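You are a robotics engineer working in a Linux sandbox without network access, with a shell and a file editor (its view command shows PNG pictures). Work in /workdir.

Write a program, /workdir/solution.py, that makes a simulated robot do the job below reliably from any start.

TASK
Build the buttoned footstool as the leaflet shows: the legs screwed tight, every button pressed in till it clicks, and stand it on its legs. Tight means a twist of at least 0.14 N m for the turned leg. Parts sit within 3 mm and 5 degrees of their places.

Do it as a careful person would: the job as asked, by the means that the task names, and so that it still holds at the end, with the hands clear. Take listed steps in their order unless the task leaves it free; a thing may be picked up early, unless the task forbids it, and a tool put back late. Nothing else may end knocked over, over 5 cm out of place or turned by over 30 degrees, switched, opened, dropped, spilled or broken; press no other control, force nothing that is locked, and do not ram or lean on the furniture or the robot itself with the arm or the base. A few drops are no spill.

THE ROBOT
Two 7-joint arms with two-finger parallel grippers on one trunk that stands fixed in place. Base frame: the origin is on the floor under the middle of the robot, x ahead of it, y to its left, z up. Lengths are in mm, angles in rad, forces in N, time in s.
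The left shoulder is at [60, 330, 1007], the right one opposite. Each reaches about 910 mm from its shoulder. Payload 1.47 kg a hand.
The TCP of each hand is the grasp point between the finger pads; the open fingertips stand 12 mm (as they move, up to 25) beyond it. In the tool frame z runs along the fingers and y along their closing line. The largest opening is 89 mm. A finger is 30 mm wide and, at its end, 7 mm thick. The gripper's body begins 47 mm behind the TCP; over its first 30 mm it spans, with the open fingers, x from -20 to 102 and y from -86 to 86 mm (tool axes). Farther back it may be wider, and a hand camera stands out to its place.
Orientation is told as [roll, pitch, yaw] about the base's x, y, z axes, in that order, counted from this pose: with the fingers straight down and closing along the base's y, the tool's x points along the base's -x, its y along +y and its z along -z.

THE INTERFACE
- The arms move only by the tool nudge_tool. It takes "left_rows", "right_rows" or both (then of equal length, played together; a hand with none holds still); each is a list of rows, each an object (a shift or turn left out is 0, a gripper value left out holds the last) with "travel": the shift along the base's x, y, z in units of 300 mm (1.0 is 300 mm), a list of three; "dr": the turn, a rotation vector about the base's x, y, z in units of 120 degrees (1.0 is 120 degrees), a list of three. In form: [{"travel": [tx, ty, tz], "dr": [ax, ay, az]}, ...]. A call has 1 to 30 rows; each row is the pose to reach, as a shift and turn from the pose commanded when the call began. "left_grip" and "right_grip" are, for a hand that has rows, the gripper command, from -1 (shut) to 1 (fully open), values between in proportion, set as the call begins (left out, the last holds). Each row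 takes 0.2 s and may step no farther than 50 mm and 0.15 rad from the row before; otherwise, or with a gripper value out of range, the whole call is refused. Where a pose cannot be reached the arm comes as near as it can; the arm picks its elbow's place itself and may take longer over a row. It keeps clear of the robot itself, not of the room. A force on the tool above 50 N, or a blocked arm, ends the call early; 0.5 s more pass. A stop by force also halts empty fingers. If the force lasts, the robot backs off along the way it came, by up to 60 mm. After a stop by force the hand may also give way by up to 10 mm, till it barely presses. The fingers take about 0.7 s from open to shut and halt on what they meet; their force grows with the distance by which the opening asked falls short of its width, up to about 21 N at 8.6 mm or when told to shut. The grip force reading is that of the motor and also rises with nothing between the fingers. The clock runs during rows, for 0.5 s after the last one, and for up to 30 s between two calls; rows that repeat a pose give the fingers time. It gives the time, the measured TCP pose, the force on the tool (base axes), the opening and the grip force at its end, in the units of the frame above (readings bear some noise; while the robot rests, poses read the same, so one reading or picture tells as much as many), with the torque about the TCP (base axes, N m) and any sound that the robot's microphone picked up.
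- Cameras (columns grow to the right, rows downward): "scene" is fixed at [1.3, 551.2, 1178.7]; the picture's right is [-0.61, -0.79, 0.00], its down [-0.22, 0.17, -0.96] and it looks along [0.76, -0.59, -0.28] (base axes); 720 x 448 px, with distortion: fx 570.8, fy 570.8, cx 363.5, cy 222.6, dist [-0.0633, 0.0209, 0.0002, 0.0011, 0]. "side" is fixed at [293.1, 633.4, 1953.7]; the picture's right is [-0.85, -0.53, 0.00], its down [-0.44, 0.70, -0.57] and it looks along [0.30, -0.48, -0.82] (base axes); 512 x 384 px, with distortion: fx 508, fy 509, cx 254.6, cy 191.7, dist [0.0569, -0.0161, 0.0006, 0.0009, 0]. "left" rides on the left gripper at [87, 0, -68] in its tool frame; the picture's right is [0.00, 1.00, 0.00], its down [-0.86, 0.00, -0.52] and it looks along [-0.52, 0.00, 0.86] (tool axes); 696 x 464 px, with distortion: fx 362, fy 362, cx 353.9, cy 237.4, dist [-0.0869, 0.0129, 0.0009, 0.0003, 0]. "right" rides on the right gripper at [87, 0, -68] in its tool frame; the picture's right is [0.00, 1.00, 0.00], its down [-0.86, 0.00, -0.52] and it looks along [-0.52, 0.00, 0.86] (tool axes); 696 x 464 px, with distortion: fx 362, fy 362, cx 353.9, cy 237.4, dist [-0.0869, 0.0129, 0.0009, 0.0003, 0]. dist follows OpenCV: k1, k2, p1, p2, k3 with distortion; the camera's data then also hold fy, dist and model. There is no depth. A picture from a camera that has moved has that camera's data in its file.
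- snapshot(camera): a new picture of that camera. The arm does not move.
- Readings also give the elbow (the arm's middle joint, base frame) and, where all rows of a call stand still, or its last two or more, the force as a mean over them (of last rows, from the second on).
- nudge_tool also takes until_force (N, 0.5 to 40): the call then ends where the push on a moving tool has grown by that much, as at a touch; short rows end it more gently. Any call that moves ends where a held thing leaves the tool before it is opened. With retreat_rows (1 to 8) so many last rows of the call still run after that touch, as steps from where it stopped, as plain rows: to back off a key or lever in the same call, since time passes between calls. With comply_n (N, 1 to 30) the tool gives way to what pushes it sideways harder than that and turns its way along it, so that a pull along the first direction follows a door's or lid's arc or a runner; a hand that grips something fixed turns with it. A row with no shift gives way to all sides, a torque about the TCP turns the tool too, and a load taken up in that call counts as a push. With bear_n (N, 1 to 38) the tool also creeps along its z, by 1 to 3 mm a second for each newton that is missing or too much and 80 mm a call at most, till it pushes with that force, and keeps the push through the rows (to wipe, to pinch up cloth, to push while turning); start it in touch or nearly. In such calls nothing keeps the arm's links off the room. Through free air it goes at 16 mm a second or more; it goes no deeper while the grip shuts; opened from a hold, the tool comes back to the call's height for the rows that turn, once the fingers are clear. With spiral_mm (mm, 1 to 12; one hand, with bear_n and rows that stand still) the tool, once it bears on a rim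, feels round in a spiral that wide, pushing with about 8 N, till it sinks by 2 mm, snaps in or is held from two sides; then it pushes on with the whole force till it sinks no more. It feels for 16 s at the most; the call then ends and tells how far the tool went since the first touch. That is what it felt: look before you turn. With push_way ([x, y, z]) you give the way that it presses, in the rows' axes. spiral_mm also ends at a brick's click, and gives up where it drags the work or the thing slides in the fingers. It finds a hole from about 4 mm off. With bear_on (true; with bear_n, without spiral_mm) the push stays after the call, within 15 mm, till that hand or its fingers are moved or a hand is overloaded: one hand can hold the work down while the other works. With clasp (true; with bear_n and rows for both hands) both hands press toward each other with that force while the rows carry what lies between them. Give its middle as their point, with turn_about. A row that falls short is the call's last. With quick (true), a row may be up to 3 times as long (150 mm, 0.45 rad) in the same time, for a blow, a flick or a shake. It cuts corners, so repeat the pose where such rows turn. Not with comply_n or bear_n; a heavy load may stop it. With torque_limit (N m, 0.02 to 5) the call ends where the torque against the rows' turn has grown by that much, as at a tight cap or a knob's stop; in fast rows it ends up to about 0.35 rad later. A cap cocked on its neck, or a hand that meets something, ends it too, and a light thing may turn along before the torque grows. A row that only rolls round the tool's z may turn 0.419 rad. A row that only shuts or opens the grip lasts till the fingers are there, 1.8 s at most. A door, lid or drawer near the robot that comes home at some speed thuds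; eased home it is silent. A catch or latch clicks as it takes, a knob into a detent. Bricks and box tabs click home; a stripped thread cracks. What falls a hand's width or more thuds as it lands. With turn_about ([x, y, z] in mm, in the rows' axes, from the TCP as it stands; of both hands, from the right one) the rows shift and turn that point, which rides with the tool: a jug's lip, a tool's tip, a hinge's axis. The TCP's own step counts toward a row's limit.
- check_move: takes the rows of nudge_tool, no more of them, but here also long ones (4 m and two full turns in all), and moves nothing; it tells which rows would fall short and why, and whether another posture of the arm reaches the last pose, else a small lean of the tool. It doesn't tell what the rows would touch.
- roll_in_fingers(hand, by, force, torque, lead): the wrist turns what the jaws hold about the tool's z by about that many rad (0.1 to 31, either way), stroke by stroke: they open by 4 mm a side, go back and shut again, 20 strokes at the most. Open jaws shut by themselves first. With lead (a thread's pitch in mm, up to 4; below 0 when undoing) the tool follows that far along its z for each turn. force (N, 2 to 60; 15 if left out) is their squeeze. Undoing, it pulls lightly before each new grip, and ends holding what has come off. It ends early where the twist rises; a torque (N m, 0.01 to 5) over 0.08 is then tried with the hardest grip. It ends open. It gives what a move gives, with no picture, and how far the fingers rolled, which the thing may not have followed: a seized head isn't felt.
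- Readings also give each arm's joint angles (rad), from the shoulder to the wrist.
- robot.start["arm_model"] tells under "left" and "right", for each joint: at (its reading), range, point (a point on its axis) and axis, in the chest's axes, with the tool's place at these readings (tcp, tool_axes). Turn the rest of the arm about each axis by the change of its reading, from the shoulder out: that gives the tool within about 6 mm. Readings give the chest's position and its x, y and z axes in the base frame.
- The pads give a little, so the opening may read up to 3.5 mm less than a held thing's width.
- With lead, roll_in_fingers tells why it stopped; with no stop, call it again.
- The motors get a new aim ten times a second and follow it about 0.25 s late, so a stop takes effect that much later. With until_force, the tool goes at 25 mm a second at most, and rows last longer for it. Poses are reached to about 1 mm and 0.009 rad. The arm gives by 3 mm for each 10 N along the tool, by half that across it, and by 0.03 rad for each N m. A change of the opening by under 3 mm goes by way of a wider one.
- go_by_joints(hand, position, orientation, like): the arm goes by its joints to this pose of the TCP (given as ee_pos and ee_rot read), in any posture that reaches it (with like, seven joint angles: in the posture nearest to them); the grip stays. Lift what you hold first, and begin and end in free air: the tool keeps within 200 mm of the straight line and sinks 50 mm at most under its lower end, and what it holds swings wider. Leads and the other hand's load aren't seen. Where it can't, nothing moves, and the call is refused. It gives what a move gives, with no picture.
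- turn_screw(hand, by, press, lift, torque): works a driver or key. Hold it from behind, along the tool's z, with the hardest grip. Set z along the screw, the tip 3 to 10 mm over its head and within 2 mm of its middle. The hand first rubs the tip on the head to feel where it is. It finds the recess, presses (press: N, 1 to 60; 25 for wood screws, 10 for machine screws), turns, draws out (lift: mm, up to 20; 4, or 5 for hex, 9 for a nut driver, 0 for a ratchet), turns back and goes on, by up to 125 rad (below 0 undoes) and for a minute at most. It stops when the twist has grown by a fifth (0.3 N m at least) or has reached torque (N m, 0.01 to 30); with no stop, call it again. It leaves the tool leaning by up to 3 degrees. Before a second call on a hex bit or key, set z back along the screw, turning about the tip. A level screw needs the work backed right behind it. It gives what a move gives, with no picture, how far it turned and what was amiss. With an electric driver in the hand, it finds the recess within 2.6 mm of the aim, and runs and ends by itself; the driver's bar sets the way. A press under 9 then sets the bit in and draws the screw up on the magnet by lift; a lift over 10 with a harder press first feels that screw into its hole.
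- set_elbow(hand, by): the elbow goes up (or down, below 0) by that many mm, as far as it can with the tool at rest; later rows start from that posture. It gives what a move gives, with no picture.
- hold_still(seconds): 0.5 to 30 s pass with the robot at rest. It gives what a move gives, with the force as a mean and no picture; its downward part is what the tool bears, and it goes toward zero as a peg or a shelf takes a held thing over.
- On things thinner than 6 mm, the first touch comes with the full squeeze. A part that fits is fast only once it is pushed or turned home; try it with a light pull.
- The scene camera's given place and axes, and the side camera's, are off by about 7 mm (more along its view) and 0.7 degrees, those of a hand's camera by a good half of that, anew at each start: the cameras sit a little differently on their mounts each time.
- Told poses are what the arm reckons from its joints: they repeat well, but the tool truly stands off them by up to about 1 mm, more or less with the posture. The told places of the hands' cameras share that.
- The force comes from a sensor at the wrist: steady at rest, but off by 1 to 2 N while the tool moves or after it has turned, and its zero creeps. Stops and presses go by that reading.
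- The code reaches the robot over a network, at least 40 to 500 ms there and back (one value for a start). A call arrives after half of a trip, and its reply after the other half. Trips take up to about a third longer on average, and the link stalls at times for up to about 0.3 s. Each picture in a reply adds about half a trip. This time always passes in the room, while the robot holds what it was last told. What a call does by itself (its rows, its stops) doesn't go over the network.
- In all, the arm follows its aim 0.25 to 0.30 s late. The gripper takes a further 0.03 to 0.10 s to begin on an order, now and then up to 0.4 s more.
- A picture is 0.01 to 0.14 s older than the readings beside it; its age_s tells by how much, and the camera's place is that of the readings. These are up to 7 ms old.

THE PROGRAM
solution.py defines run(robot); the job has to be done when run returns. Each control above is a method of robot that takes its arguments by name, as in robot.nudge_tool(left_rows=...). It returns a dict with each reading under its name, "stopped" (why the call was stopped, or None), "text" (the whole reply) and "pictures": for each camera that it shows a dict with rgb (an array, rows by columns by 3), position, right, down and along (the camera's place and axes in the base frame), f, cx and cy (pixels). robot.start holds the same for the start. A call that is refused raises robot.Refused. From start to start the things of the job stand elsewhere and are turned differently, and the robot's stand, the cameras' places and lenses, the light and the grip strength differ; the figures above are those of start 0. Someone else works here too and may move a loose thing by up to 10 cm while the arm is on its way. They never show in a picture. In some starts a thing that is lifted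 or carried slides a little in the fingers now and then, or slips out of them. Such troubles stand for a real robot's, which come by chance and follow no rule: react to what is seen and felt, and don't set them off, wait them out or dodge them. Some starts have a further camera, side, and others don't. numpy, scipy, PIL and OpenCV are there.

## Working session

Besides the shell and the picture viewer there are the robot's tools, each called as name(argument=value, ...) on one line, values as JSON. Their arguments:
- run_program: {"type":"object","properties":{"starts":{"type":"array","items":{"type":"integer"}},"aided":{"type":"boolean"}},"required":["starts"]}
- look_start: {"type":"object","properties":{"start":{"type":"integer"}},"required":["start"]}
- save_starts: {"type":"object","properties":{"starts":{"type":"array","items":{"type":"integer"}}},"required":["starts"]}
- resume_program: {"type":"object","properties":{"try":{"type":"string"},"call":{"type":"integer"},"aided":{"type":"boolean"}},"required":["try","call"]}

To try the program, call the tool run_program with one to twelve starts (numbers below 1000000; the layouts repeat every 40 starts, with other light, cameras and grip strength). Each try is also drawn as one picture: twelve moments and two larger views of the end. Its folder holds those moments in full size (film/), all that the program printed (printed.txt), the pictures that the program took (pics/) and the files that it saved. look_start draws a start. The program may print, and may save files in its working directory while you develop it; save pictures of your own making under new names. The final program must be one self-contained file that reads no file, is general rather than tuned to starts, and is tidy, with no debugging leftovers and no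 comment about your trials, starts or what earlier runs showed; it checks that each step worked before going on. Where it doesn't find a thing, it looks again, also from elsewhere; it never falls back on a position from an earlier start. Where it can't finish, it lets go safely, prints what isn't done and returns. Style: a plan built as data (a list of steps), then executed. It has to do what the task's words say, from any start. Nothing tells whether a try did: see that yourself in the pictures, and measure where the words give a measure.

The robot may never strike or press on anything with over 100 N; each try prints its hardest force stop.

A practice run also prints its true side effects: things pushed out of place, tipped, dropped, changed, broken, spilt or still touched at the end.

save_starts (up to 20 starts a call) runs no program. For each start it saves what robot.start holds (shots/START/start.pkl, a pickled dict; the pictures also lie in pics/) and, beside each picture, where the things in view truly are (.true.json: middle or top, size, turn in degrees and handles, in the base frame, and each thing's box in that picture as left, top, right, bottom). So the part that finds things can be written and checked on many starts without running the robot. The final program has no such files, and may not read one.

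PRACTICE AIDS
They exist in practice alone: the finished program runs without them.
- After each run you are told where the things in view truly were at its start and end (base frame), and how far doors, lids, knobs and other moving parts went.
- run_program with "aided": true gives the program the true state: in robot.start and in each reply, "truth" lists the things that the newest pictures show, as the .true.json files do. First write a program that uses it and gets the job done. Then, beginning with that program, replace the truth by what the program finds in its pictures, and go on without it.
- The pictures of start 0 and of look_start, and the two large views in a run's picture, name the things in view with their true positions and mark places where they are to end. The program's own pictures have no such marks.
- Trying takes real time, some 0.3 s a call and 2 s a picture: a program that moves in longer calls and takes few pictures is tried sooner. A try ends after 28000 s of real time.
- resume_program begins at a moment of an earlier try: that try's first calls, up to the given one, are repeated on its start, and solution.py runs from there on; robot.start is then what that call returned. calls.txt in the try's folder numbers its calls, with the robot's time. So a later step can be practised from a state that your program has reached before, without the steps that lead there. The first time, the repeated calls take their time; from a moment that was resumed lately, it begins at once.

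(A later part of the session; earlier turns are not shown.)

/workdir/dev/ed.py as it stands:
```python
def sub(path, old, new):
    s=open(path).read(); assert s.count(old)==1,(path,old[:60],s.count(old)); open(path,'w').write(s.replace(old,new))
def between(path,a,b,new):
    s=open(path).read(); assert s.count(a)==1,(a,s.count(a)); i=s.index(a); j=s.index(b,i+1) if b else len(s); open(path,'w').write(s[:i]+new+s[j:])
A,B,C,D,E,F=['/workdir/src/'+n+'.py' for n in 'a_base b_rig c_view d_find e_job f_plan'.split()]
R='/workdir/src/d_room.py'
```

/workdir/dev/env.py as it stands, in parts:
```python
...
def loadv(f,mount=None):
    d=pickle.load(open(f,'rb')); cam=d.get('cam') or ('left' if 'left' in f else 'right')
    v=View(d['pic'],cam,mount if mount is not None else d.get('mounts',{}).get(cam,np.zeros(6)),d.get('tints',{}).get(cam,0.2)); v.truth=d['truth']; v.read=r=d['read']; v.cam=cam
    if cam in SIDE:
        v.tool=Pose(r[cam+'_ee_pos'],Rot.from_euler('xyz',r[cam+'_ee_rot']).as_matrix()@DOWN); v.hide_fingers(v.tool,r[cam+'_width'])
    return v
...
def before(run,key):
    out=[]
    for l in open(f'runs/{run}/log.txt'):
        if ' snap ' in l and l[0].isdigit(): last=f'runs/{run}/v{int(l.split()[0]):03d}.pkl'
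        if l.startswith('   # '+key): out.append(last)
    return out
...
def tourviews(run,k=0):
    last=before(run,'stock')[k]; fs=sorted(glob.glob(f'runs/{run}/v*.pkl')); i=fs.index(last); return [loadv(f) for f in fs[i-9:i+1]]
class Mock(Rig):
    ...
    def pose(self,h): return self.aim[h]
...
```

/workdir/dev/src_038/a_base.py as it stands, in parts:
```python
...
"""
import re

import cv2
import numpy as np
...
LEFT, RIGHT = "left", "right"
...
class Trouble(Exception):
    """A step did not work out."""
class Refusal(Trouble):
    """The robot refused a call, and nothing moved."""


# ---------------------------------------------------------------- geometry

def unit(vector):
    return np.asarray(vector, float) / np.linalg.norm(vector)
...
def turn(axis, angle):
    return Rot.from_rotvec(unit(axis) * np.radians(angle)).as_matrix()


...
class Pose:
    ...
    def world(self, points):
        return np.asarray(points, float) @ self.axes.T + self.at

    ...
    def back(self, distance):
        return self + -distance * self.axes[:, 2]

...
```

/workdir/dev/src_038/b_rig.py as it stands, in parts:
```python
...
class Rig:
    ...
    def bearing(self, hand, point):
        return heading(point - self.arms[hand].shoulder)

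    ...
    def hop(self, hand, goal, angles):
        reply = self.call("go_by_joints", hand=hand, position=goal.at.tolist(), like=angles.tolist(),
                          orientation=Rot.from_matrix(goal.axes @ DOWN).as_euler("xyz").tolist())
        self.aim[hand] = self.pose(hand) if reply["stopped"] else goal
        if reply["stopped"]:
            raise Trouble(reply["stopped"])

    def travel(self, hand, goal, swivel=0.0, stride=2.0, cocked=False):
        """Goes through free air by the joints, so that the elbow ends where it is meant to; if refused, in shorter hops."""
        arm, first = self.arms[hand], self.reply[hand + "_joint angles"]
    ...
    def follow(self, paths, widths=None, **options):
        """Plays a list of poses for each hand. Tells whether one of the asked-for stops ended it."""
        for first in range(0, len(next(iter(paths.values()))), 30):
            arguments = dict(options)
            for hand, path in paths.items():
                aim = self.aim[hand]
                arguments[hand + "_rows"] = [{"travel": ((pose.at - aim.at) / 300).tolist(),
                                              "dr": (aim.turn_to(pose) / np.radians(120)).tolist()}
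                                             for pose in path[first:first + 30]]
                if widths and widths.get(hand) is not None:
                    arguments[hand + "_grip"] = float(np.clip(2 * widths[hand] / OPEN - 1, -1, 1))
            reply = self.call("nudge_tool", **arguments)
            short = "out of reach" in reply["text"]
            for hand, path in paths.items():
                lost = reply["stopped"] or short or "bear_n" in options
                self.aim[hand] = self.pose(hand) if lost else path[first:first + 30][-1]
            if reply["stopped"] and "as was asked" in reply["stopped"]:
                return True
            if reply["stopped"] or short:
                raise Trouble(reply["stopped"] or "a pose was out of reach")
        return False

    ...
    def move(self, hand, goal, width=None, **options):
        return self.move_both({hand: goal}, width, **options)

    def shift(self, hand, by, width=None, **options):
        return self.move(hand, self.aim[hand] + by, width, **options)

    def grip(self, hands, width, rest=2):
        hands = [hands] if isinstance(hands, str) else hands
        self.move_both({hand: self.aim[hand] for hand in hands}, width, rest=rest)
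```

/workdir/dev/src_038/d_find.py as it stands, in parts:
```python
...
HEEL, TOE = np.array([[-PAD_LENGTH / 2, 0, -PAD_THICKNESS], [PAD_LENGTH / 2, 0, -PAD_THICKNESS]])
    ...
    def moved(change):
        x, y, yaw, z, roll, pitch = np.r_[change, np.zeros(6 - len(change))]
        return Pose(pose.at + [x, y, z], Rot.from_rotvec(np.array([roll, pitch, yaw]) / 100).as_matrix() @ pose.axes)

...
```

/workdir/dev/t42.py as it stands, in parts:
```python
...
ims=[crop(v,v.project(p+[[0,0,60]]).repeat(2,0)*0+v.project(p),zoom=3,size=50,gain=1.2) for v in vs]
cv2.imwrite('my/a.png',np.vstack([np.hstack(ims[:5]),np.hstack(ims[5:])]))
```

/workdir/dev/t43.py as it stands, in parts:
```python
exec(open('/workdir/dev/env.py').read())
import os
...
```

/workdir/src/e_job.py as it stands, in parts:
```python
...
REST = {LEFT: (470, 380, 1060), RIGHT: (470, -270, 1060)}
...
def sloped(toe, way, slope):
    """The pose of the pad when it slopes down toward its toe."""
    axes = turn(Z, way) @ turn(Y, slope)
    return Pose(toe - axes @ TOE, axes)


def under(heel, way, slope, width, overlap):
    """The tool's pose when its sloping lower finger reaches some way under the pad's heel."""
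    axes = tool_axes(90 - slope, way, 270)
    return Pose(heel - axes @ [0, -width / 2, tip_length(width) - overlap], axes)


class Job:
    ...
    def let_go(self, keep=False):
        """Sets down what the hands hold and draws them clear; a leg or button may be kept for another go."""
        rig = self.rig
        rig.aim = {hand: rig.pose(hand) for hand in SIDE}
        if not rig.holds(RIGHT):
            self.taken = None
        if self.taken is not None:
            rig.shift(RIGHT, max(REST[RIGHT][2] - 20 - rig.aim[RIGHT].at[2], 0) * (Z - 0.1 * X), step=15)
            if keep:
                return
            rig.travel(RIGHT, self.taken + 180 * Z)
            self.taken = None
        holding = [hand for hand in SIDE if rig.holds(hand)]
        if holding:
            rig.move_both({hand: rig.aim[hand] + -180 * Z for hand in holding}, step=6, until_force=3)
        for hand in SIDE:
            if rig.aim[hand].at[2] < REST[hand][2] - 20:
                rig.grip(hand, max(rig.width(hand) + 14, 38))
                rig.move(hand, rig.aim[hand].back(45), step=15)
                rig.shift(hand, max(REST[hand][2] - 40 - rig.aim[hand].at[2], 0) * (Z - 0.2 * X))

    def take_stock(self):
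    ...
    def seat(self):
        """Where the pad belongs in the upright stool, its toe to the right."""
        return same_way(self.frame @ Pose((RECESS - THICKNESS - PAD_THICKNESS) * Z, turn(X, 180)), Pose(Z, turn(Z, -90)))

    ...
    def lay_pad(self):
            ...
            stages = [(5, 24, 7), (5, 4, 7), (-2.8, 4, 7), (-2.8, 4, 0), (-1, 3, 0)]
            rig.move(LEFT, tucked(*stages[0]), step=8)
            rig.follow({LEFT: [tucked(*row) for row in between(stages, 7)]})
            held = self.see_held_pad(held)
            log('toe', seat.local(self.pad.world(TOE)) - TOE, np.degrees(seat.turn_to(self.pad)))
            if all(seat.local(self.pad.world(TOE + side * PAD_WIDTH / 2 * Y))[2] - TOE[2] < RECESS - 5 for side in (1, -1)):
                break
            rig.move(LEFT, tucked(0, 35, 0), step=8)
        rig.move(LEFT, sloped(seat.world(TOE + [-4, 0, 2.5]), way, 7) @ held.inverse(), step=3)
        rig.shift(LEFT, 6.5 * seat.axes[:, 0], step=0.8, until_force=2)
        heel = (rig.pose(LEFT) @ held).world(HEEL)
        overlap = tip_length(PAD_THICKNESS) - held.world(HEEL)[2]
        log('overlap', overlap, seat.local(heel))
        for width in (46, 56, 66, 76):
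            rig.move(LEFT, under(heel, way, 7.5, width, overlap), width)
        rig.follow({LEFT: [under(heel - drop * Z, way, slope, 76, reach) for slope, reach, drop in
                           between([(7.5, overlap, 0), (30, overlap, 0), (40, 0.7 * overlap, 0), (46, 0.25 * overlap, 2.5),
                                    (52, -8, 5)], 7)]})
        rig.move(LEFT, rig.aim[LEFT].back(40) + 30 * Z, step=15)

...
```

run_program(starts=[123,135,132,138,121,126,129,136,124,130], aided=true)

```text
start 123: the program ran to its end; ended at 812 s after 449 calls; force stops 0; side effects: fs button1 on the floor; fs button2 on the floor; fs button3 on the floor; picture: runs/040_start123/film.png
truly, at the start (base frame, mm): footstool frame middle [737.0, -19.0, 789.0], turned -90.0 degrees; stool pad middle [746.0, 242.0, 799.0], turned 0.0 degrees; turned leg middle [659.0, -304.0, 824.0], turned -90.0 degrees; turned leg middle [659.0, -229.0, 824.0], turned -90.0 degrees; turned leg middle [744.0, -303.0, 824.0], turned -90.0 degrees; turned leg middle [744.0, -228.0, 824.0], turned -90.0 degrees; covered button middle [575.0, 148.0, 794.0], turned -90.0 degrees; covered button middle [575.0, 92.0, 794.0], turned -90.0 degrees; covered button middle [575.0, 36.0, 794.0], turned -90.0 degrees; covered button middle [576.0, -20.0, 794.0], turned -90.0 degrees; covered button middle [576.0, -76.0, 794.0], turned -90.0 degrees; covered button middle [576.0, -132.0, 794.0], turned -90.0 degrees; covered button middle [577.0, -188.0, 794.0], turned -90.0 degrees; grey job board middle [717.0, -19.0, 779.0], turned -90.0 degrees
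truly, at the end (base frame, mm): footstool frame middle [708.0, -57.0, 879.0], turned 91.0 degrees; stool pad middle [709.0, -57.0, 903.0], turned -89.0 degrees; turned leg middle [771.0, -158.0, 821.0], turned -107.0 degrees; turned leg middle [647.0, -159.0, 821.0], turned 160.0 degrees; turned leg middle [769.0, 46.0, 821.0], turned -120.0 degrees; turned leg middle [645.0, 45.0, 821.0], turned 75.0 degrees; covered button middle [616.0, 55.0, 916.0], turned -33.0 degrees; covered button middle [362.0, 129.0, 7.0], turned -61.0 degrees; covered button middle [348.0, -171.0, 7.0], turned 88.0 degrees; covered button middle [460.0, 296.0, 7.0], turned -130.0 degrees; covered button middle [581.0, -97.0, 824.0], turned 135.0 degrees; covered button middle [577.0, -132.0, 794.0], turned -93.0 degrees; covered button middle [518.0, -55.0, 765.0], turned 129.0 degrees; grey job board middle [718.0, -19.0, 779.0], turned -90.0 degrees
The footstool is built and stands on its legs.

start 135: the program ran to its end; ended at 919 s after 447 calls; force stops 0; side effects: fs button0 on the floor; fs button2 on the floor; fs button3 on the floor; picture: runs/040_start135/film.png
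truly, at the start (base frame, mm): footstool frame middle [746.0, -34.0, 789.0], turned -93.0 degrees; stool pad middle [770.0, 225.0, 799.0], turned -3.0 degrees; turned leg middle [651.0, -314.0, 824.0], turned -93.0 degrees; turned leg middle [655.0, -239.0, 824.0], turned -93.0 degrees; turned leg middle [736.0, -319.0, 824.0], turned -93.0 degrees; turned leg middle [740.0, -244.0, 824.0], turned -93.0 degrees; covered button middle [594.0, 142.0, 794.0], turned -93.0 degrees; covered button middle [591.0, 86.0, 794.0], turned -93.0 degrees; covered button middle [588.0, 30.0, 794.0], turned -93.0 degrees; covered button middle [585.0, -26.0, 794.0], turned -93.0 degrees; covered button middle [582.0, -82.0, 794.0], turned -93.0 degrees; covered button middle [579.0, -138.0, 794.0], turned -93.0 degrees; covered button middle [576.0, -194.0, 794.0], turned -93.0 degrees; grey job board middle [726.0, -33.0, 779.0], turned -93.0 degrees
truly, at the end (base frame, mm): footstool frame middle [714.0, -65.0, 879.0], turned 85.0 degrees; stool pad middle [713.0, -65.0, 903.0], turned -95.0 degrees; turned leg middle [766.0, -172.0, 821.0], turned -117.0 degrees; turned leg middle [643.0, -161.0, 821.0], turned 157.0 degrees; turned leg middle [785.0, 31.0, 821.0], turned -130.0 degrees; turned leg middle [661.0, 42.0, 821.0], turned 74.0 degrees; covered button middle [505.0, 244.0, 7.0], turned -72.0 degrees; covered button middle [571.0, 105.0, 791.0], turned -74.0 degrees; covered button middle [366.0, -174.0, 14.0], turned 120.0 degrees; covered button middle [509.0, -217.0, 7.0], turned -117.0 degrees; covered button middle [583.0, -98.0, 806.0], turned -123.0 degrees; covered button middle [580.0, -137.0, 794.0], turned -97.0 degrees; covered button middle [562.0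, -165.0, 821.0], turned 126.0 degrees; grey job board middle [727.0, -33.0, 779.0], turned -93.0 degrees
The footstool is built and stands on its legs.

start 132: the program ran to its end; ended at 775 s after 391 calls; force stops 0; side effects: fs button0 on the floor; picture: runs/040_start132/film.png
truly, at the start (base frame, mm): footstool frame middle [730.0, 36.0, 789.0], turned -91.0 degrees; stool pad middle [746.0, 295.0, 799.0], turned -1.0 degrees; turned leg middle [643.0, -247.0, 824.0], turned -91.0 degrees; turned leg middle [645.0, -172.0, 824.0], turned -91.0 degrees; turned leg middle [728.0, -249.0, 824.0], turned -91.0 degrees; turned leg middle [730.0, -174.0, 824.0], turned -91.0 degrees; covered button middle [572.0, 207.0, 794.0], turned -91.0 degrees; covered button middle [571.0, 151.0, 794.0], turned -91.0 degrees; covered button middle [569.0, 95.0, 794.0], turned -91.0 degrees; covered button middle [568.0, 39.0, 794.0], turned -91.0 degrees; covered button middle [567.0, -17.0, 794.0], turned -91.0 degrees; covered button middle [565.0, -73.0, 794.0], turned -91.0 degrees; covered button middle [564.0, -129.0, 794.0], turned -91.0 degrees
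truly, at the end (base frame, mm): footstool frame middle [703.0, -1.0, 879.0], turned 88.0 degrees; stool pad middle [703.0, 0.0, 903.0], turned -92.0 degrees; turned leg middle [761.0, -104.0, 821.0], turned -108.0 degrees; turned leg middle [637.0, -100.0, 821.0], turned 128.0 degrees; turned leg middle [768.0, 99.0, 821.0], turned -122.0 degrees; turned leg middle [644.0, 103.0, 821.0], turned 78.0 degrees; covered button middle [243.0, 42.0, 25.0], turned -76.0 degrees; covered button middle [570.0, 94.0, 824.0], turned 111.0 degrees; covered button middle [614.0, 99.0, 776.0], turned 53.0 degrees; covered button middle [569.0, 39.0, 794.0], turned -92.0 degrees; covered button middle [567.0, -17.0, 794.0], turned -92.0 degrees; covered button middle [566.0, -73.0, 794.0], turned -92.0 degrees; covered button middle [565.0, -129.0, 794.0], turned -92.0 degrees; grey job board middle [710.0, 36.0, 779.0], turned -91.0 degrees
Trouble with 'set the middle right button in': a pose was out of reach
Trouble with 'set the middle right button in': a pose was out of reach
Trouble with 'set the middle right button in': a pose was out of reach
Trouble with 'set the middle right button in': a pose was out of reach
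Trouble with 'set the middle right button in': a pose was out of reach
Trouble with letting go: a pose was out of reach
Not done: set the middle right button in; set the far left button in; set the far right button in; set the near left button in; set the near right button in

start 138: the program ran to its end; ended at 858 s after 447 calls; force stops 0; side effects: fs button5 on the floor; picture: runs/040_start138/film.png
truly, at the start (base frame, mm): footstool frame middle [752.0, -14.0, 789.0], turned -90.0 degrees; stool pad middle [763.0, 246.0, 799.0], turned 0.0 degrees; turned leg middle [670.0, -299.0, 824.0], turned -90.0 degrees; turned leg middle [671.0, -224.0, 824.0], turned -90.0 degrees; turned leg middle [755.0, -299.0, 824.0], turned -90.0 degrees; turned leg middle [756.0, -224.0, 824.0], turned -90.0 degrees; covered button middle [591.0, 154.0, 794.0], turned -90.0 degrees; covered button middle [591.0, 98.0, 794.0], turned -90.0 degrees; covered button middle [591.0, 42.0, 794.0], turned -90.0 degrees; covered button middle [590.0, -14.0, 794.0], turned -90.0 degrees; covered button middle [590.0, -70.0, 794.0], turned -90.0 degrees; covered button middle [590.0, -126.0, 794.0], turned -90.0 degrees; covered button middle [589.0, -182.0, 794.0], turned -90.0 degrees; grey job board middle [732.0, -14.0, 779.0], turned -90.0 degrees
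truly, at the end (base frame, mm): footstool frame middle [723.0, -50.0, 879.0], turned 89.0 degrees; stool pad middle [723.0, -49.0, 903.0], turned -92.0 degrees; turned leg middle [782.0, -153.0, 821.0], turned -113.0 degrees; turned leg middle [658.0, -150.0, 821.0], turned 160.0 degrees; turned leg middle [787.0, 51.0, 821.0], turned -124.0 degrees; turned leg middle [663.0, 54.0, 821.0], turned 78.0 degrees; covered button middle [638.0, 53.0, 776.0], turned 114.0 degrees; covered button middle [704.0, -99.0, 946.0], turned 120.0 degrees; covered button middle [689.0, 7.0, 776.0], turned 52.0 degrees; covered button middle [633.0, -130.0, 776.0], turned 7.0 degrees; covered button middle [742.0, -136.0, 946.0], turned 110.0 degrees; covered button middle [383.0, -61.0, 7.0], turned -61.0 degrees; covered button middle [678.0, -134.0, 946.0], turned 116.0 degrees; grey job board middle [732.0, -14.0, 779.0], turned -90.0 degrees
The footstool is built and stands on its legs.

start 121: the program ran to its end; ended at 952 s after 457 calls; force stops 0; side effects: fs button1 on the floor; fs button3 on the floor; picture: runs/040_start121/film.png
truly, at the start (base frame, mm): footstool frame middle [742.0, 8.0, 789.0], turned -90.0 degrees; stool pad middle [751.0, 268.0, 799.0], turned 0.0 degrees; turned leg middle [663.0, -277.0, 824.0], turned -90.0 degrees; turned leg middle [662.0, -202.0, 824.0], turned -90.0 degrees; turned leg middle [748.0, -277.0, 824.0], turned -90.0 degrees; turned leg middle [747.0, -202.0, 824.0], turned -90.0 degrees; covered button middle [580.0, 175.0, 794.0], turned -90.0 degrees; covered button middle [580.0, 119.0, 794.0], turned -90.0 degrees; covered button middle [580.0, 63.0, 794.0], turned -90.0 degrees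; covered button middle [580.0, 7.0, 794.0], turned -90.0 degrees; covered button middle [580.0, -49.0, 794.0], turned -90.0 degrees; covered button middle [581.0, -105.0, 794.0], turned -90.0 degrees; covered button middle [581.0, -161.0, 794.0], turned -90.0 degrees; grey job board middle [722.0, 8.0, 779.0], turned -90.0 degrees
truly, at the end (base frame, mm): footstool frame middle [711.0, -28.0, 879.0], turned 89.0 degrees; stool pad middle [711.0, -28.0, 903.0], turned -91.0 degrees; turned leg middle [771.0, -131.0, 821.0], turned -107.0 degrees; turned leg middle [647.0, -128.0, 821.0], turned 166.0 degrees; turned leg middle [775.0, 73.0, 821.0], turned -123.0 degrees; turned leg middle [651.0, 76.0, 821.0], turned 79.0 degrees; covered button middle [552.0, 241.0, 772.0], turned -109.0 degrees; covered button middle [486.0, 139.0, 7.0], turned -97.0 degrees; covered button middle [645.0, -71.0, 776.0], turned 168.0 degrees; covered button middle [430.0, 99.0, 7.0], turned 39.0 degrees; covered button middle [734.0, -110.0, 946.0], turned 114.0 degrees; covered button middle [670.0, -51.0, 946.0], turned 150.0 degrees; covered button middle [581.0, -159.0, 794.0], turned -92.0 degrees; grey job board middle [722.0, 8.0, 779.0], turned -90.0 degrees
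The footstool is built and stands on its legs.

start 126: the program ran to its end; ended at 915 s after 447 calls; force stops 0; side effects: none; picture: runs/040_start126/film.png
truly, at the start (base frame, mm): footstool frame middle [726.0, -16.0, 789.0], turned -92.0 degrees; stool pad middle [743.0, 243.0, 799.0], turned -2.0 degrees; turned leg middle [638.0, -299.0, 824.0], turned -92.0 degrees; turned leg middle [640.0, -224.0, 824.0], turned -92.0 degrees; turned leg middle [723.0, -301.0, 824.0], turned -92.0 degrees; turned leg middle [725.0, -227.0, 824.0], turned -92.0 degrees; covered button middle [569.0, 155.0, 794.0], turned -92.0 degrees; covered button middle [567.0, 99.0, 794.0], turned -92.0 degrees; covered button middle [566.0, 43.0, 794.0], turned -92.0 degrees; covered button middle [564.0, -13.0, 794.0], turned -92.0 degrees; covered button middle [563.0, -69.0, 794.0], turned -92.0 degrees; covered button middle [561.0, -125.0, 794.0], turned -92.0 degrees; covered button middle [560.0, -181.0, 794.0], turned -92.0 degrees; grey job board middle [706.0, -16.0, 779.0], turned -92.0 degrees
truly, at the end (base frame, mm): footstool frame middle [695.0, -51.0, 879.0], turned 87.0 degrees; stool pad middle [695.0, -52.0, 903.0], turned -93.0 degrees; turned leg middle [751.0, -157.0, 821.0], turned -114.0 degrees; turned leg middle [628.0, -149.0, 821.0], turned 159.0 degrees; turned leg middle [763.0, 47.0, 821.0], turned -127.0 degrees; turned leg middle [639.0, 54.0, 821.0], turned 74.0 degrees; covered button middle [698.0, -39.0, 946.0], turned 136.0 degrees; covered button middle [574.0, 88.0, 806.0], turned -152.0 degrees; covered button middle [650.0, 3.0, 776.0], turned 119.0 degrees; covered button middle [565.0, -12.0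, 794.0], turned -88.0 degrees; covered button middle [567.0, -44.0, 806.0], turned -119.0 degrees; covered button middle [592.0, -147.0, 776.0], turned -160.0 degrees; covered button middle [609.0, -79.0, 917.0], turned -99.0 degrees; grey job board middle [706.0, -16.0, 779.0], turned -92.0 degrees
The footstool is built and stands on its legs.

start 129: the program ran to its end; ended at 781 s after 417 calls; force stops 0; side effects: fs button0 on the floor; fs button4 on the floor; fs button5 on the floor; picture: runs/040_start129/film.png
truly, at the start (base frame, mm): footstool frame middle [730.0, 24.0, 789.0], turned -88.0 degrees; stool pad middle [731.0, 284.0, 799.0], turned 2.0 degrees; turned leg middle [660.0, -264.0, 824.0], turned -88.0 degrees; turned leg middle [658.0, -189.0, 824.0], turned -88.0 degrees; turned leg middle [745.0, -261.0, 824.0], turned -88.0 degrees; turned leg middle [743.0, -186.0, 824.0], turned -88.0 degrees; covered button middle [563.0, 185.0, 794.0], turned -88.0 degrees; covered button middle [565.0, 129.0, 794.0], turned -88.0 degrees; covered button middle [567.0, 73.0, 794.0], turned -88.0 degrees; covered button middle [569.0, 17.0, 794.0], turned -88.0 degrees; covered button middle [571.0, -39.0, 794.0], turned -88.0 degrees; covered button middle [573.0, -95.0, 794.0], turned -88.0 degrees; covered button middle [575.0, -151.0, 794.0], turned -88.0 degrees; grey job board middle [710.0, 23.0, 779.0], turned -88.0 degrees
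truly, at the end (base frame, mm): 
The footstool is built and stands on its legs.

start 136: the program ran to its end; ended at 757 s after 387 calls; force stops 0; side effects: fs button1 on the floor; picture: runs/040_start136/film.png
truly, at the start (base frame, mm): footstool frame middle [750.0, 9.0, 789.0], turned -91.0 degrees; stool pad middle [765.0, 268.0, 799.0], turned -1.0 degrees; turned leg middle [665.0, -275.0, 824.0], turned -91.0 degrees; turned leg middle [666.0, -200.0, 824.0], turned -91.0 degrees; turned leg middle [750.0, -276.0, 824.0], turned -91.0 degrees; turned leg middle [751.0, -201.0, 824.0], turned -91.0 degrees; covered button middle [591.0, 179.0, 794.0], turned -91.0 degrees; covered button middle [590.0, 123.0, 794.0], turned -91.0 degrees; covered button middle [589.0, 67.0, 794.0], turned -91.0 degrees; covered button middle [588.0, 11.0, 794.0], turned -91.0 degrees; covered button middle [587.0, -45.0, 794.0], turned -91.0 degrees; covered button middle [586.0, -101.0, 794.0], turned -91.0 degrees; covered button middle [585.0, -157.0, 794.0], turned -91.0 degrees
truly, at the end (base frame, mm): footstool frame middle [720.0, -28.0, 879.0], turned 88.0 degrees; stool pad middle [721.0, -27.0, 903.0], turned -92.0 degrees; turned leg middle [779.0, -132.0, 821.0], turned -109.0 degrees; turned leg middle [655.0, -127.0, 821.0], turned 159.0 degrees; turned leg middle [786.0, 72.0, 821.0], turned -124.0 degrees; turned leg middle [662.0, 76.0, 821.0], turned 73.0 degrees; covered button middle [521.0, -87.0, 785.0], turned -11.0 degrees; covered button middle [396.0, -49.0, 7.0], turned -18.0 degrees; covered button middle [689.0, -29.0, 946.0], turned 70.0 degrees; covered button middle [589.0, 11.0, 794.0], turned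 -89.0 degrees; covered button middle [588.0, -45.0, 794.0], turned -91.0 degrees; covered button middle [587.0, -101.0, 794.0], turned -91.0 degrees; covered button middle [586.0, -157.0, 794.0], turned -91.0 degrees; grey job board middle [730.0, 9.0, 779.0], turned -91.0 degrees
Trouble with 'set the middle right button in': a pose was out of reach
Trouble with 'set the middle right button in': a pose was out of reach
Trouble with 'set the middle right button in': a pose was out of reach
Trouble with 'set the middle right button in': a pose was out of reach
Trouble with 'set the middle right button in': a pose was out of reach
Trouble with letting go: a pose was out of reach
Not done: set the middle right button in; set the far left button in; set the far right button in; set the near left button in; set the near right button in

start 124: the program ran to its end; ended at 790 s after 387 calls; force stops 0; side effects: none; picture: runs/040_start124/film.png
truly, at the start (base frame, mm): footstool frame middle [735.0, 29.0, 789.0], turned -90.0 degrees; stool pad middle [746.0, 289.0, 799.0], turned 0.0 degrees; turned leg middle [654.0, -256.0, 824.0], turned -90.0 degrees; turned leg middle [654.0, -181.0, 824.0], turned -90.0 degrees; turned leg middle [739.0, -256.0, 824.0], turned -90.0 degrees; turned leg middle [739.0, -181.0, 824.0], turned -90.0 degrees; covered button middle [574.0, 197.0, 794.0], turned -90.0 degrees; covered button middle [574.0, 141.0, 794.0], turned -90.0 degrees; covered button middle [574.0, 85.0, 794.0], turned -90.0 degrees; covered button middle [573.0, 29.0, 794.0], turned -90.0 degrees; covered button middle [573.0, -27.0, 794.0], turned -90.0 degrees; covered button middle [573.0, -83.0, 794.0], turned -90.0 degrees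; covered button middle [573.0, -139.0, 794.0], turned -90.0 degrees; grey job board middle [715.0, 29.0, 779.0], turned -90.0 degrees
truly, at the end (base frame, mm): footstool frame middle [707.0, -9.0, 879.0], turned 89.0 degrees; stool pad middle [707.0, -9.0, 903.0], turned -91.0 degrees; turned leg middle [767.0, -112.0, 821.0], turned -109.0 degrees; turned leg middle [643.0, -109.0, 821.0], turned 166.0 degrees; turned leg middle [770.0, 92.0, 821.0], turned -124.0 degrees; turned leg middle [646.0, 94.0, 821.0], turned 79.0 degrees; covered button middle [705.0, -43.0, 928.0], turned -149.0 degrees; covered button middle [620.0, 90.0, 794.0], turned -63.0 degrees; covered button middle [572.0, -62.0, 824.0], turned 72.0 degrees; covered button middle [574.0, 29.0, 794.0], turned -91.0 degrees; covered button middle [574.0, -27.0, 794.0], turned -90.0 degrees; covered button middle [573.0, -83.0, 794.0], turned -91.0 degrees; covered button middle [573.0, -139.0, 794.0], turned -91.0 degrees; grey job board middle [715.0, 29.0, 779.0], turned -90.0 degrees
Trouble with 'set the middle right button in': a pose was out of reach
Trouble with 'set the middle right button in': a pose was out of reach
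Trouble with 'set the middle right button in': a pose was out of reach
Trouble with 'set the middle right button in': a pose was out of reach
Trouble with 'set the middle right button in': a pose was out of reach
Trouble with letting go: a pose was out of reach
Not done: set the middle right button in; set the far left button in; set the far right button in; set the near left button in; set the near right button in

start 130: the program ran to its end; ended at 825 s after 385 calls; force stops 0; side effects: none; picture: runs/040_start130/film.png
truly, at the start (base frame, mm): footstool frame middle [743.0, -7.0, 789.0], turned -93.0 degrees; stool pad middle [767.0, 252.0, 799.0], turned -3.0 degrees; turned leg middle [648.0, -288.0, 824.0], turned -93.0 degrees; turned leg middle [652.0, -213.0, 824.0], turned -93.0 degrees; turned leg middle [732.0, -292.0, 824.0], turned -93.0 degrees; turned leg middle [737.0, -217.0, 824.0], turned -93.0 degrees; covered button middle [591.0, 168.0, 794.0], turned -93.0 degrees; covered button middle [588.0, 112.0, 794.0], turned -93.0 degrees; covered button middle [585.0, 57.0, 794.0], turned -93.0 degrees; covered button middle [582.0, 1.0, 794.0], turned -93.0 degrees; covered button middle [579.0, -55.0, 794.0], turned -93.0 degrees; covered button middle [575.0, -111.0, 794.0], turned -93.0 degrees; covered button middle [572.0, -167.0, 794.0], turned -93.0 degrees
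truly, at the end (base frame, mm): footstool frame middle [713.0, -41.0, 879.0], turned 86.0 degrees; stool pad middle [713.0, -41.0, 903.0], turned -94.0 degrees; turned leg middle [767.0, -147.0, 821.0], turned -111.0 degrees; turned leg middle [643.0, -138.0, 821.0], turned 161.0 degrees; turned leg middle [782.0, 56.0, 821.0], turned -129.0 degrees; turned leg middle [659.0, 65.0, 821.0], turned 73.0 degrees; covered button middle [680.0, 139.0, 776.0], turned 154.0 degrees; covered button middle [574.0, 26.0, 824.0], turned 41.0 degrees; covered button middle [672.0, -142.0, 946.0], turned 110.0 degrees; covered button middle [582.0, 1.0, 794.0], turned -95.0 degrees; covered button middle [579.0, -55.0, 794.0], turned -93.0 degrees; covered button middle [576.0, -111.0, 794.0], turned -93.0 degrees; covered button middle [573.0, -167.0, 794.0], turned -93.0 degrees; grey job board middle [723.0, -6.0, 779.0], turned -93.0 degrees
Trouble with 'set the middle right button in': a pose was out of reach
Trouble with 'set the middle right button in': a pose was out of reach
Trouble with 'set the middle right button in': a pose was out of reach
Trouble with 'set the middle right button in': a pose was out of reach
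Trouble with 'set the middle right button in': a pose was out of reach
Not done: set the middle right button in; set the far left button in; set the far right button in; set the near left button in; set the near right button in
```

```bash
cd /workdir; for s in 132 130; do grep -B5 -A14 -m1 "TROUBLE" runs/040_start$s/log.txt | grep -v TRUE | cut -c1-330; echo; done; for r in runs/040_*; do echo -n "$(basename $r): "; awk '/=== STEP/{s=$4} (s==3||s==6)&&/snap left/{c[s]++} /side off/{n++} /side off.*None/{k++} /# peck \[/{p++} /# push/{u++} END{print c[3],c[6],"side",n,k,"pecks",p,"push",u}' $r/log.txt; done; grep -c "# push" runs/039_*/log.txt | tr '\n' ' '
```

```text
378 snap right
379 go_by R t 761.2 [542.9, 199.0, 904.9] F [0.1, 2.0, -1.1] T [-0.3, -0.04, -0.03] w 38.0 g 0.2 q [0.9, 0.9, 0.0, 0.8, -0.1, 1.3, -2.3] ey -128
380 snap right
381 nudge R t 762.4 [542.3, 197.7, 974.3] F [0.7, 1.5, -1.4] T [-0.22, 0.05, -0.03] w 38.0 g 0.0 q [0.9, 1.1, 0.0, 0.4, -0.1, 1.6, -2.3] ey -116
      ! right hand out of reach, approached as far as the arm can: row 2 (row 2: the arm is stretched; short by 11.0 mm and 0.0 rad)
   # TROUBLE Trouble('a pose was out of reach') ['go', '_set', 'shift', 'move', 'move_both', 'follow']
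382 nudge R t 763.9 [542.1, 197.6, 973.6] F [0.5, 1.6, -1.6] T [-0.24, 0.01, -0.02] w 52.0 g 0.1 q [0.9, 1.0, 0.0, 0.4, -0.1, 1.6, -2.3] ey -117
383 nudge R t 764.8 [539.8, 197.0, 979.7] F [0.5, 1.5, -1.2] T [-0.22, 0.03, -0.03] w 52.0 g 0.1 q [0.9, 1.1, -0.0, 0.4, -0.1, 1.6, -2.3] ey -115
      ! right hand out of reach, approached as far as the arm can: row 1 (row 1: the arm is stretched; short by 8.0 mm and 0.0 rad)
384 nudge R t 766.3 [539.7, 197.1, 980.4] F [0.5, 1.5, -1.1] T [-0.24, 0.02, -0.03] w 66.1 g 0.1 q [0.9, 1.1, -0.0, 0.4, -0.1, 1.6, -2.3] ey -115
385 nudge R t 767.2 [538.6, 195.9, 984.3] F [0.7, 1.3, -1.0] T [-0.2, 0.05, -0.02] w 66.1 g 0.1 q [0.9, 1.0, -0.1, 0.5, -0.0, 1.6, -2.3] ey -118
      ! right hand out of reach, approached as far as the arm can: row 1 (row 1: the arm is stretched; short by 7.0 mm and 0.0 rad)
386 nudge R t 768.7 [538.7, 195.8, 984.5] F [0.2, 1.4, -1.1] T [-0.21, -0.02, -0.02] w 79.9 g 0.0 q [0.9, 1.0, -0.1, 0.5, -0.1, 1.6, -2.3] ey -118
387 nudge R t 769.8 [535.6, 194.5, 995.0] F [0.5, 1.3, -1.2] T [-0.2, 0.02, -0.02] w 79.9 g 0.0 q [0.9, 1.0, -0.1, 0.4, -0.0, 1.6, -2.3] ey -115
      ! right hand out of reach, approached as far as the arm can: row 2 (row 2: the arm is stretched; short by 12.0 mm and 0.0 rad)
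388 nudge R t 771.2 [535.5, 194.6, 995.0] F [0.2, 1.1, -1.3] T [-0.17, -0.02, -0.02] w 88.7 g 0.1 q [0.9, 1.0, -0.1, 0.4, -0.0, 1.6, -2.3] ey -116
389 nudge R t 772.1 [534.1, 193.1, 999.8] F [-0.1, 1.4, -1.1] T [-0.22, -0.06, -0.03] w 88.7 g 0.1 q [0.9, 1.0, -0.1, 0.4, -0.0, 1.6, -2.3] ey -116
      ! right hand out of reach, approached as far as the arm can: row 1 (row 1: the arm is stretched; short by 6.0 mm and 0.0 rad)
390 nudge R t 773.4 [533.8, 193.2, 999.9] F [0.3, 1.4, -1.5] T [-0.21, -0.01, -0.02] w 88.7 g 0.0 q [0.9, 1.0, -0.1, 0.4, -0.0, 1.6, -2.3] ey -116
391 nudge R t 774.5 [531.2, 191.7, 1010.7] F [0.6, 1.7, -1.2] T [-0.25, 0.03, -0.03] w 88.7 g 0.0 q [0.9, 1.0, -0.1, 0.5, -0.0, 1.6, -2.3] ey -121

374 snap right
375 go_by R t 811.3 [560.6, 161.3, 903.9] F [0.9, -0.1, 0.0] T [0.02, 0.14, 0.01] w 38.0 g 0.1 q [0.8, 0.8, 0.0, 1.0, -0.1, 1.2, -2.3] ey -149
376 snap right
377 nudge R t 813.7 [559.7, 160.6, 1017.4] F [0.9, -0.3, -0.1] T [0.05, 0.14, 0.02] w 38.0 g 0.0 q [0.8, 1.0, -0.0, 0.4, -0.1, 1.6, -2.3] ey -132
      ! right hand out of reach, approached as far as the arm can: row 3 (row 3: the arm is stretched; short by 7.0 mm and 0.0 rad)
   # TROUBLE Trouble('a pose was out of reach') ['go', '_set', 'shift', 'move', 'move_both', 'follow']
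378 nudge R t 815.3 [559.7, 160.5, 1017.2] F [0.9, -0.1, 0.2] T [0.03, 0.15, 0.01] w 52.0 g 0.1 q [0.8, 1.0, -0.0, 0.4, -0.1, 1.6, -2.3] ey -132
379 nudge R t 816.4 [558.2, 158.9, 1023.6] F [0.8, 0.0, 0.1] T [0.01, 0.13, 0.01] w 52.0 g 0.1 q [0.8, 1.0, -0.0, 0.3, -0.1, 1.7, -2.3] ey -128
      ! right hand out of reach, approached as far as the arm can: row 1 (row 1: the arm is stretched; short by 8.0 mm and 0.0 rad)
380 nudge R t 818.0 [558.2, 158.9, 1023.8] F [0.9, 0.0, 0.2] T [0.01, 0.13, 0.01] w 66.0 g 0.0 q [0.8, 1.0, -0.0, 0.3, -0.1, 1.7, -2.3] ey -128
381 nudge R t 819.1 [555.3, 158.1, 1030.6] F [0.9, 0.1, 0.1] T [-0.01, 0.14, 0.01] w 66.0 g 0.1 q [0.8, 1.0, -0.0, 0.4, -0.1, 1.7, -2.3] ey -130
      ! right hand out of reach, approached as far as the arm can: row 1 (row 1: the arm is stretched; short by 8.0 mm and 0.0 rad)
382 nudge R t 820.8 [555.4, 158.1, 1031.1] F [1.0, -0.2, 0.1] T [0.03, 0.15, 0.01] w 80.0 g 0.1 q [0.8, 1.0, -0.0, 0.4, -0.1, 1.7, -2.3] ey -130
383 nudge R t 821.8 [553.8, 157.2, 1035.7] F [1.1, -0.1, -0.1] T [0.02, 0.16, 0.01] w 80.0 g 0.1 q [0.8, 1.0, -0.0, 0.3, -0.1, 1.7, -2.3] ey -130
      ! right hand out of reach, approached as far as the arm can: row 1 (row 1: the arm is stretched; short by 6.0 mm and 0.0 rad)
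384 nudge R t 823.4 [553.7, 157.1, 1036.0] F [1.0, -0.2, 0.1] T [0.04, 0.15, 0.02] w 88.8 g 0.1 q [0.8, 1.0, -0.0, 0.3, -0.1, 1.7, -2.3] ey -130
385 nudge R t 824.5 [551.4, 155.7, 1041.5] F [1.0, -0.1, 0.4] T [0.01, 0.15, 0.03] w 88.8 g 0.1 q [0.8, 1.0, -0.0, 0.4, -0.1, 1.7, -2.3] ey -131
      ! right hand out of reach, approached as far as the arm can: row 1 (row 1: the arm is stretched; short by 8.0 mm and 0.0 rad)

040_start121: 2 2 side 6  pecks 6 push 1
040_start123: 2 2 side 5 1 pecks 4 push 1
040_start124: 2 2 side 4  pecks 4 push 1
040_start126: 2 2 side 4 1 pecks 4 push 1
040_start129: 2 2 side 5  pecks 5 push 1
040_start130: 2 2 side 4 1 pecks 4 push 1
040_start132: 2 2 side 7  pecks 7 push 
040_start135: 2 2 side 4  pecks 4 push 1
040_start136: 2 2 side 4  pecks 4 push 1
040_start138: 2 2 side 4  pecks 4 push 1
runs/039_start47/log.txt:1 runs/039_start50/log.txt:0 runs/039_start81/log.txt:1 runs/039_start83/log.txt:0 runs/039_start92/log.txt:1 runs/039_start93/log.txt:1 runs/039_start94/log.txt:1 runs/039_start95/log.txt:2 runs/039_start96/log.txt:1 runs/039_start97/log.txt:1 runs/039_start98/log.txt:1 runs/039_start99/log.txt:0 
```

```bash
cd /workdir && for r in runs/040_* runs/039_start95; do echo "$(basename $r) $(grep -h '# toe\|# overlap\|# laid' $r/log.txt | cut -c5-75 | tr -s ' ' | tr '\n' '|')"; done; grep -B6 -A8 "# overlap" runs/040_start121/log.txt | grep -v TRUE | cut -c1-140;  grep -B6 -A8 "# overlap" runs/040_start132/log.txt | grep -v TRUE| cut -c1-140
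```

```text
040_start121  toe [-9.59 -0.83 2.64] [14.17 -0.33 -0.11]| overlap 34.63 [-122.6 0.73 1.1 ]| laid [-2.49 -0.24 7.09] [ 3.48 -0.06 0.23]| laid [ 0.46 -0.16 0.09] [-0.01 0.1 0.03]|
040_start123  toe [-8.6 -1.64 3.56] [14.06 0.02 -0.26]| overlap 31.84 [-122.8 0.31 -2.99]| laid [-1.79 0.04 6.96] [ 3.26 0.01 -0.08]| laid [0.2 0.34 0.35] [-0.05 0.12 -0.14]|
040_start124  toe [-8.62 -2.12 3.75] [13.92 -0.06 -0.24]| overlap 33.68 [-122.62 -0.04 -1.04]| laid [-2.54 0.28 5.9 ] [ 3.46 0.05 -0.25]| laid [ 0.55 0.3 -0.84] [-0.05 0.07 -0.37]|
040_start126  toe [-10.43 -1.45 1.32] [14.04 -0.69 -0.38]| overlap 32.26 [-122.9 0.89 -1.33]| laid [-2.02 -0.06 6.55] [ 3.27 -0.22 -0.67]| laid [ 1.27 -0.45 0.23] [ 0.02 0.07 -0.21]|
040_start129  toe [-8.39 -1.27 3.49] [13.88 -0.07 -0.04]| overlap 34.83 [-122.58 0.61 -0.88]| laid [-3.15 -0.13 6.36] [ 3.42 -0.23 0.27]| laid [ 0.7 0.02 -0.67] [-0.06 -0.08 0.13]|
040_start130  toe [-9.1 -1.15 3.82] [13.7 -0.96 0.02]| overlap 34.54 [-122.96 0.56 -1.37]| laid [0.37 0.13 6.06] [ 3.31 -0.24 0.25]| laid [ 0.68 0.02 -0.87] [0.16 0.03 0.18]|
040_start132  toe [-9.15 -1.28 2.92] [13.99 -0.29 0. ]| overlap 34.16 [-122.82 0.12 -3.04]| laid [-0.97 -0.15 -2.09] [ 0.13 -0.13 -0.34]|
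040_start135  toe [-9.46 -1.44 2.33] [13.93 -1.3 -0.14]| overlap 35.53 [-122.9 -0.05 -1.16]| laid [-2.07 -0.18 5.56] [ 3.34 -0.42 0.33]| laid [ 0.16 -0.28 -1.04] [0.05 0.09 0.17]|
040_start136  toe [-9.71 -1.27 2.11] [14.42 -0.65 -0.29]| overlap 33.35 [-122.85 0.58 0.57]| laid [-1. -0.04 6.73] [ 3.45 -0.01 -0.29]| laid [-0.53 0.23 -0.16] [ 0.12 0.08 -0.48]|
040_start138  toe [-9.13 -0.96 2.3 ] [14.06 -0.39 -0.05]| overlap 34.25 [-123.02 0.67 -1.68]| laid [-2.31 0.84 6.53] [ 3.38 -0.17 0.13]| laid [-0.37 0.79 -0.37] [ 0.05 -0.22 -0.13]|
039_start95  toe [-9.2 -0.92 2.71] [13.94 -0.76 0.04]| overlap 35.01 [-122.04 0.28 -2.57]| laid [-0.41 0.01 5.75] [ 3.32 -0.13 0.35]| laid [0.72 0.31 5.79] [3.51 0.4 0.32]| laid [ 0.59 0.11 -0.87] [ 0.24 -0.29 0.25]|
   # pad in hand [-0.5   0.16 -0.19] [0.16 0.08 0.08]
   # stool [-0.39  0.91  0.  ] 0.06 1.0
   # toe [-9.59 -0.83  2.64] [14.17 -0.33 -0.11]
304 nudge L t 687.8 [713.7, 81.6, 937.1] F [-1.9, 1.4, 5.5] T [0.46, 0.01, 0.09] w 36.0 g 20.5 q [0.1, 0.9, -0.1, 1.2, 1.5, 1.6, -0.6] ey 31
305 nudge L t 689.4 [713.7, 81.5, 937.1] F [0.3, 0.7, 0.4] T [0.24, 0.0, -0.08] w 36.0 g 21.0 q [0.1, 0.9, -0.1, 1.2, 1.5, 1.6, -0.6] ey 315
      ! stopped in row 4 (left hand): touch
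   # overlap 34.63 [-122.6     0.73    1.1 ]
306 nudge L t 691.1 [712.5, 79.5, 942.0] F [0.1, 0.0, -0.6] T [0.03, 0.0, 0.0] w 46.8 g 0.9 q [0.1, 0.9, -0.1, 1.2, 1.5, 1.5, -0.6] ey 314
307 nudge L t 692.7 [712.1, 77.0, 947.1] F [0.0, 0.0, -0.8] T [0.02, 0.01, -0.02] w 56.0 g 0.6 q [0.1, 0.9, -0.1, 1.2, 1.5, 1.5, -0.6] ey 31
308 nudge L t 693.8 [712.9, 75.0, 952.1] F [0.2, 0.8, -0.4] T [0.06, 0.01, -0.03] w 66.0 g 0.5 q [0.1, 0.9, -0.1, 1.2, 1.5, 1.5, -0.6] ey 31
309 nudge L t 694.8 [712.5, 71.6, 956.1] F [0.2, 0.4, -0.8] T [0.0, 0.01, -0.06] w 76.4 g 0.6 q [0.1, 0.9, -0.1, 1.2, 1.5, 1.5, -0.6] ey 311
310 nudge L t 702.1 [712.8, 79.4, 958.2] F [0.4, 0.4, 0.2] T [-0.05, 0.08, -0.06] w 76.0 g 0.0 q [0.4, 0.8, -0.4, 1.1, 1.0, 1.3, -0.1] ey 25
311 nudge L t 704.0 [712.2, 105.0, 1019.4] F [0.4, 0.1, 0.4] T [0.0, 0.06, -0.07] w 76.0 g 0.0 q [0.3, 0.8, -0.4, 1.0, 0.9, 1.5, -0.1] ey 27
312 go_by L t 707.1 [470.6, 379.3, 1059.6] F [0.8, 0.3, -0.1] T [-0.08, 0.15, -0.02] w 76.0 g 0.2 q [-0.1, -0.2, -0.0, 2.0, -0.0, 1.3, -0.6]
313 go_by R t 709.2 [658.4, -51.8, 1090.1] F [0.0, -0.3, -0.3] T [0.06, -0.02, 0.03] w 53.6 g 0.2 q [0.4, 0.2, -0.0, 1.6, 0.0, 0.8, 0.0] ey 
   # pad in hand [-0.19 -0.14  0.19] [-0.05  0.01  0.02]
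   # stool [-0.99  2.04  0.  ] -0.18 0.72
   # toe [-9.15 -1.28  2.92] [13.99 -0.29  0.  ]
310 nudge L t 658.7 [705.3, 108.5, 937.9] F [-0.1, 0.7, 2.0] T [0.36, -0.02, 0.01] w 36.0 g 27.1 q [0.0, 0.9, -0.1, 1.3, 1.5, 1.6, -0.6] ey 
311 nudge L t 659.9 [705.4, 108.7, 937.7] F [-0.3, 0.4, 1.0] T [0.24, -0.01, 0.01] w 36.0 g 26.8 q [0.0, 0.9, -0.1, 1.3, 1.5, 1.6, -0.6] ey 
      ! stopped in row 3 (left hand): touch
   # overlap 34.16 [-122.82    0.12   -3.04]
312 nudge L t 661.3 [706.5, 108.2, 940.9] F [-2.9, 2.6, 5.3] T [0.33, 0.07, 0.06] w 45.5 g 0.1 q [0.0, 0.9, -0.1, 1.3, 1.5, 1.6, -0.6] ey 32
313 nudge L t 662.7 [707.4, 106.5, 944.9] F [-2.6, 2.9, 5.0] T [0.35, 0.1, 0.07] w 55.3 g 0.0 q [0.0, 0.9, -0.1, 1.2, 1.5, 1.6, -0.6] ey 325
314 nudge L t 664.1 [707.5, 104.0, 949.7] F [-0.1, 2.4, 4.2] T [0.32, -0.03, 0.01] w 65.5 g 0.0 q [0.0, 0.9, -0.1, 1.3, 1.5, 1.6, -0.6] ey 3
315 nudge L t 665.6 [707.4, 100.9, 953.8] F [-1.3, 2.6, 3.9] T [0.33, 0.01, 0.06] w 75.2 g 0.1 q [0.0, 0.9, -0.1, 1.3, 1.5, 1.6, -0.6] ey 32
316 nudge L t 671.9 [706.9, 106.7, 954.2] F [0.1, -0.5, -0.3] T [0.03, 0.01, 0.0] w 75.6 g 0.0 q [0.4, 0.8, -0.4, 1.2, 1.0, 1.4, -0.2] ey 26
317 nudge L t 673.5 [707.4, 131.2, 1015.1] F [0.1, -0.6, -0.6] T [0.03, 0.02, 0.0] w 75.6 g 0.1 q [0.3, 0.7, -0.4, 1.0, 0.9, 1.5, -0.1] ey 2
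318 go_by L t 675.6 [469.8, 380.6, 1059.6] F [0.2, -0.7, -0.2] T [0.1, 0.04, 0.01] w 75.6 g 0.1 q [-0.1, -0.2, -0.0, 2.0, -0.0, 1.4, -0.6] e
319 go_by R t 677.6 [653.1, -26.7, 1090.2] F [-0.1, 0.1, -0.2] T [-0.02, -0.04, -0.01] w 53.6 g 0.1 q [0.5, 0.3, -0.0, 1.6, -0.0, 0.8, 0.0] 
```

```bash
cd /workdir && python3 - <<'EOF'
import sys; sys.path.insert(0,'dev')
from ed import *
sub(E,"sloped(seat.world(TOE + [-4, 0, 2.5]), way, 7)","sloped(seat.world(TOE + [-4, 0, 3]), way, 9)")
sub(E,"under(heel, way, 7.5, width, overlap)","under(heel, way, 9, width, overlap)")
sub(E,"""[(7.5, overlap, 0), (30, overlap, 0), (40, 0.7 * overlap, 0), (46, 0.25 * overlap, 2.5),
                                    (52, -8, 5)]""","""[(9, overlap, 0), (30, overlap, 3), (40, 0.7 * overlap, 5), (46, 0.25 * overlap, 8),
                                    (52, -8, 10)]""")
sub(A,'''    """The robot refused a call, and nothing moved."""
''','''    """The robot refused a call, and nothing moved."""


class Shortfall(Trouble):
    """An arm came only near to a pose."""
''')
sub(A,"import re\n","import re\nfrom contextlib import suppress\n")
sub(B,'''            if reply["stopped"] or short:
                raise Trouble(reply["stopped"] or "a pose was out of reach")
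''','''            if reply["stopped"]:
                raise Trouble(reply["stopped"])
            if short:
                raise Shortfall("a pose was out of reach")
''')
sub(B,'''    def grip(self, hands''','''    def withdraw(self, hand, back, height):
        """Goes back along the fingers, then up and a little toward the shoulder, as far as the arm can."""
        with suppress(Shortfall):
            self.move(hand, self.aim[hand].back(back), step=15)
        with suppress(Shortfall):
            at = self.aim[hand].at
            self.shift(hand, max(height - at[2], 0) * turn(Z, self.bearing(hand, at)) @ [-0.2, 0, 1], step=20)

    def grip(self, hands''')
sub(E,"""            rig.shift(RIGHT, max(REST[RIGHT][2] - 20 - rig.aim[RIGHT].at[2], 0) * (Z - 0.1 * X), step=15)
""","""            rig.withdraw(RIGHT, 0, REST[RIGHT][2] - 20)
""")
sub(E,"""                rig.move(hand, rig.aim[hand].back(45), step=15)
                rig.shift(hand, max(REST[hand][2] - 40 - rig.aim[hand].at[2], 0) * (Z - 0.2 * X))
""","""                rig.withdraw(hand, 45, REST[hand][2] - 40)
""")
EOF
cat > dev/t44.py <<'EOF'
exec(open('/workdir/dev/env.py').read())
vs=tourviews('040_start126',1)
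print([(t['centre'],t['yaw'],t['tilt']) for v in vs for t in v.truth if 'button' in t['name']][:7]); print([t for t in vs[0].truth if 'button' in t['name']][0])
ims=[cv2.resize(np.clip(v.rgb[...,::-1]*1.2,0,255).astype(np.uint8),None,fx=.66,fy=.66,interpolation=cv2.INTER_AREA) for v in vs]
n=before('040_start126','near')[1]; fs=sorted(glob.glob('runs/040_start126/v*.pkl')); i=fs.index(n)
ims+=[cv2.resize(np.clip(loadv(f).rgb[...,::-1]*1.2,0,255).astype(np.uint8),None,fx=.66,fy=.66,interpolation=cv2.INTER_AREA) for f in fs[i-2:i]]
cv2.imwrite('my/a.png',np.vstack([np.hstack(ims[k:k+3]) for k in (0,3,6,9)]))
EOF
python3 dev/t44.py
```

```text
[([698.0, -39.0, 946.0], 136.0, 180), ([574.0, 88.0, 806.0], -152.0, 76), ([650.0, 3.0, 776.0], 119.0, 76), ([565.0, -12.0, 794.0], -88.0, 5), ([567.0, -44.0, 806.0], -119.0, 76), ([592.0, -147.0, 776.0], -160.0, 76), ([609.0, -79.0, 917.0], -99.0, 44)]
{'name': 'covered button', 'centre': [698.0, -39.0, 946.0], 'size': [23.0, 23.0, 50.0], 'yaw': 136.0, 'tilt': 180, 'foot_top_z': [921.0, 971.0]}
```

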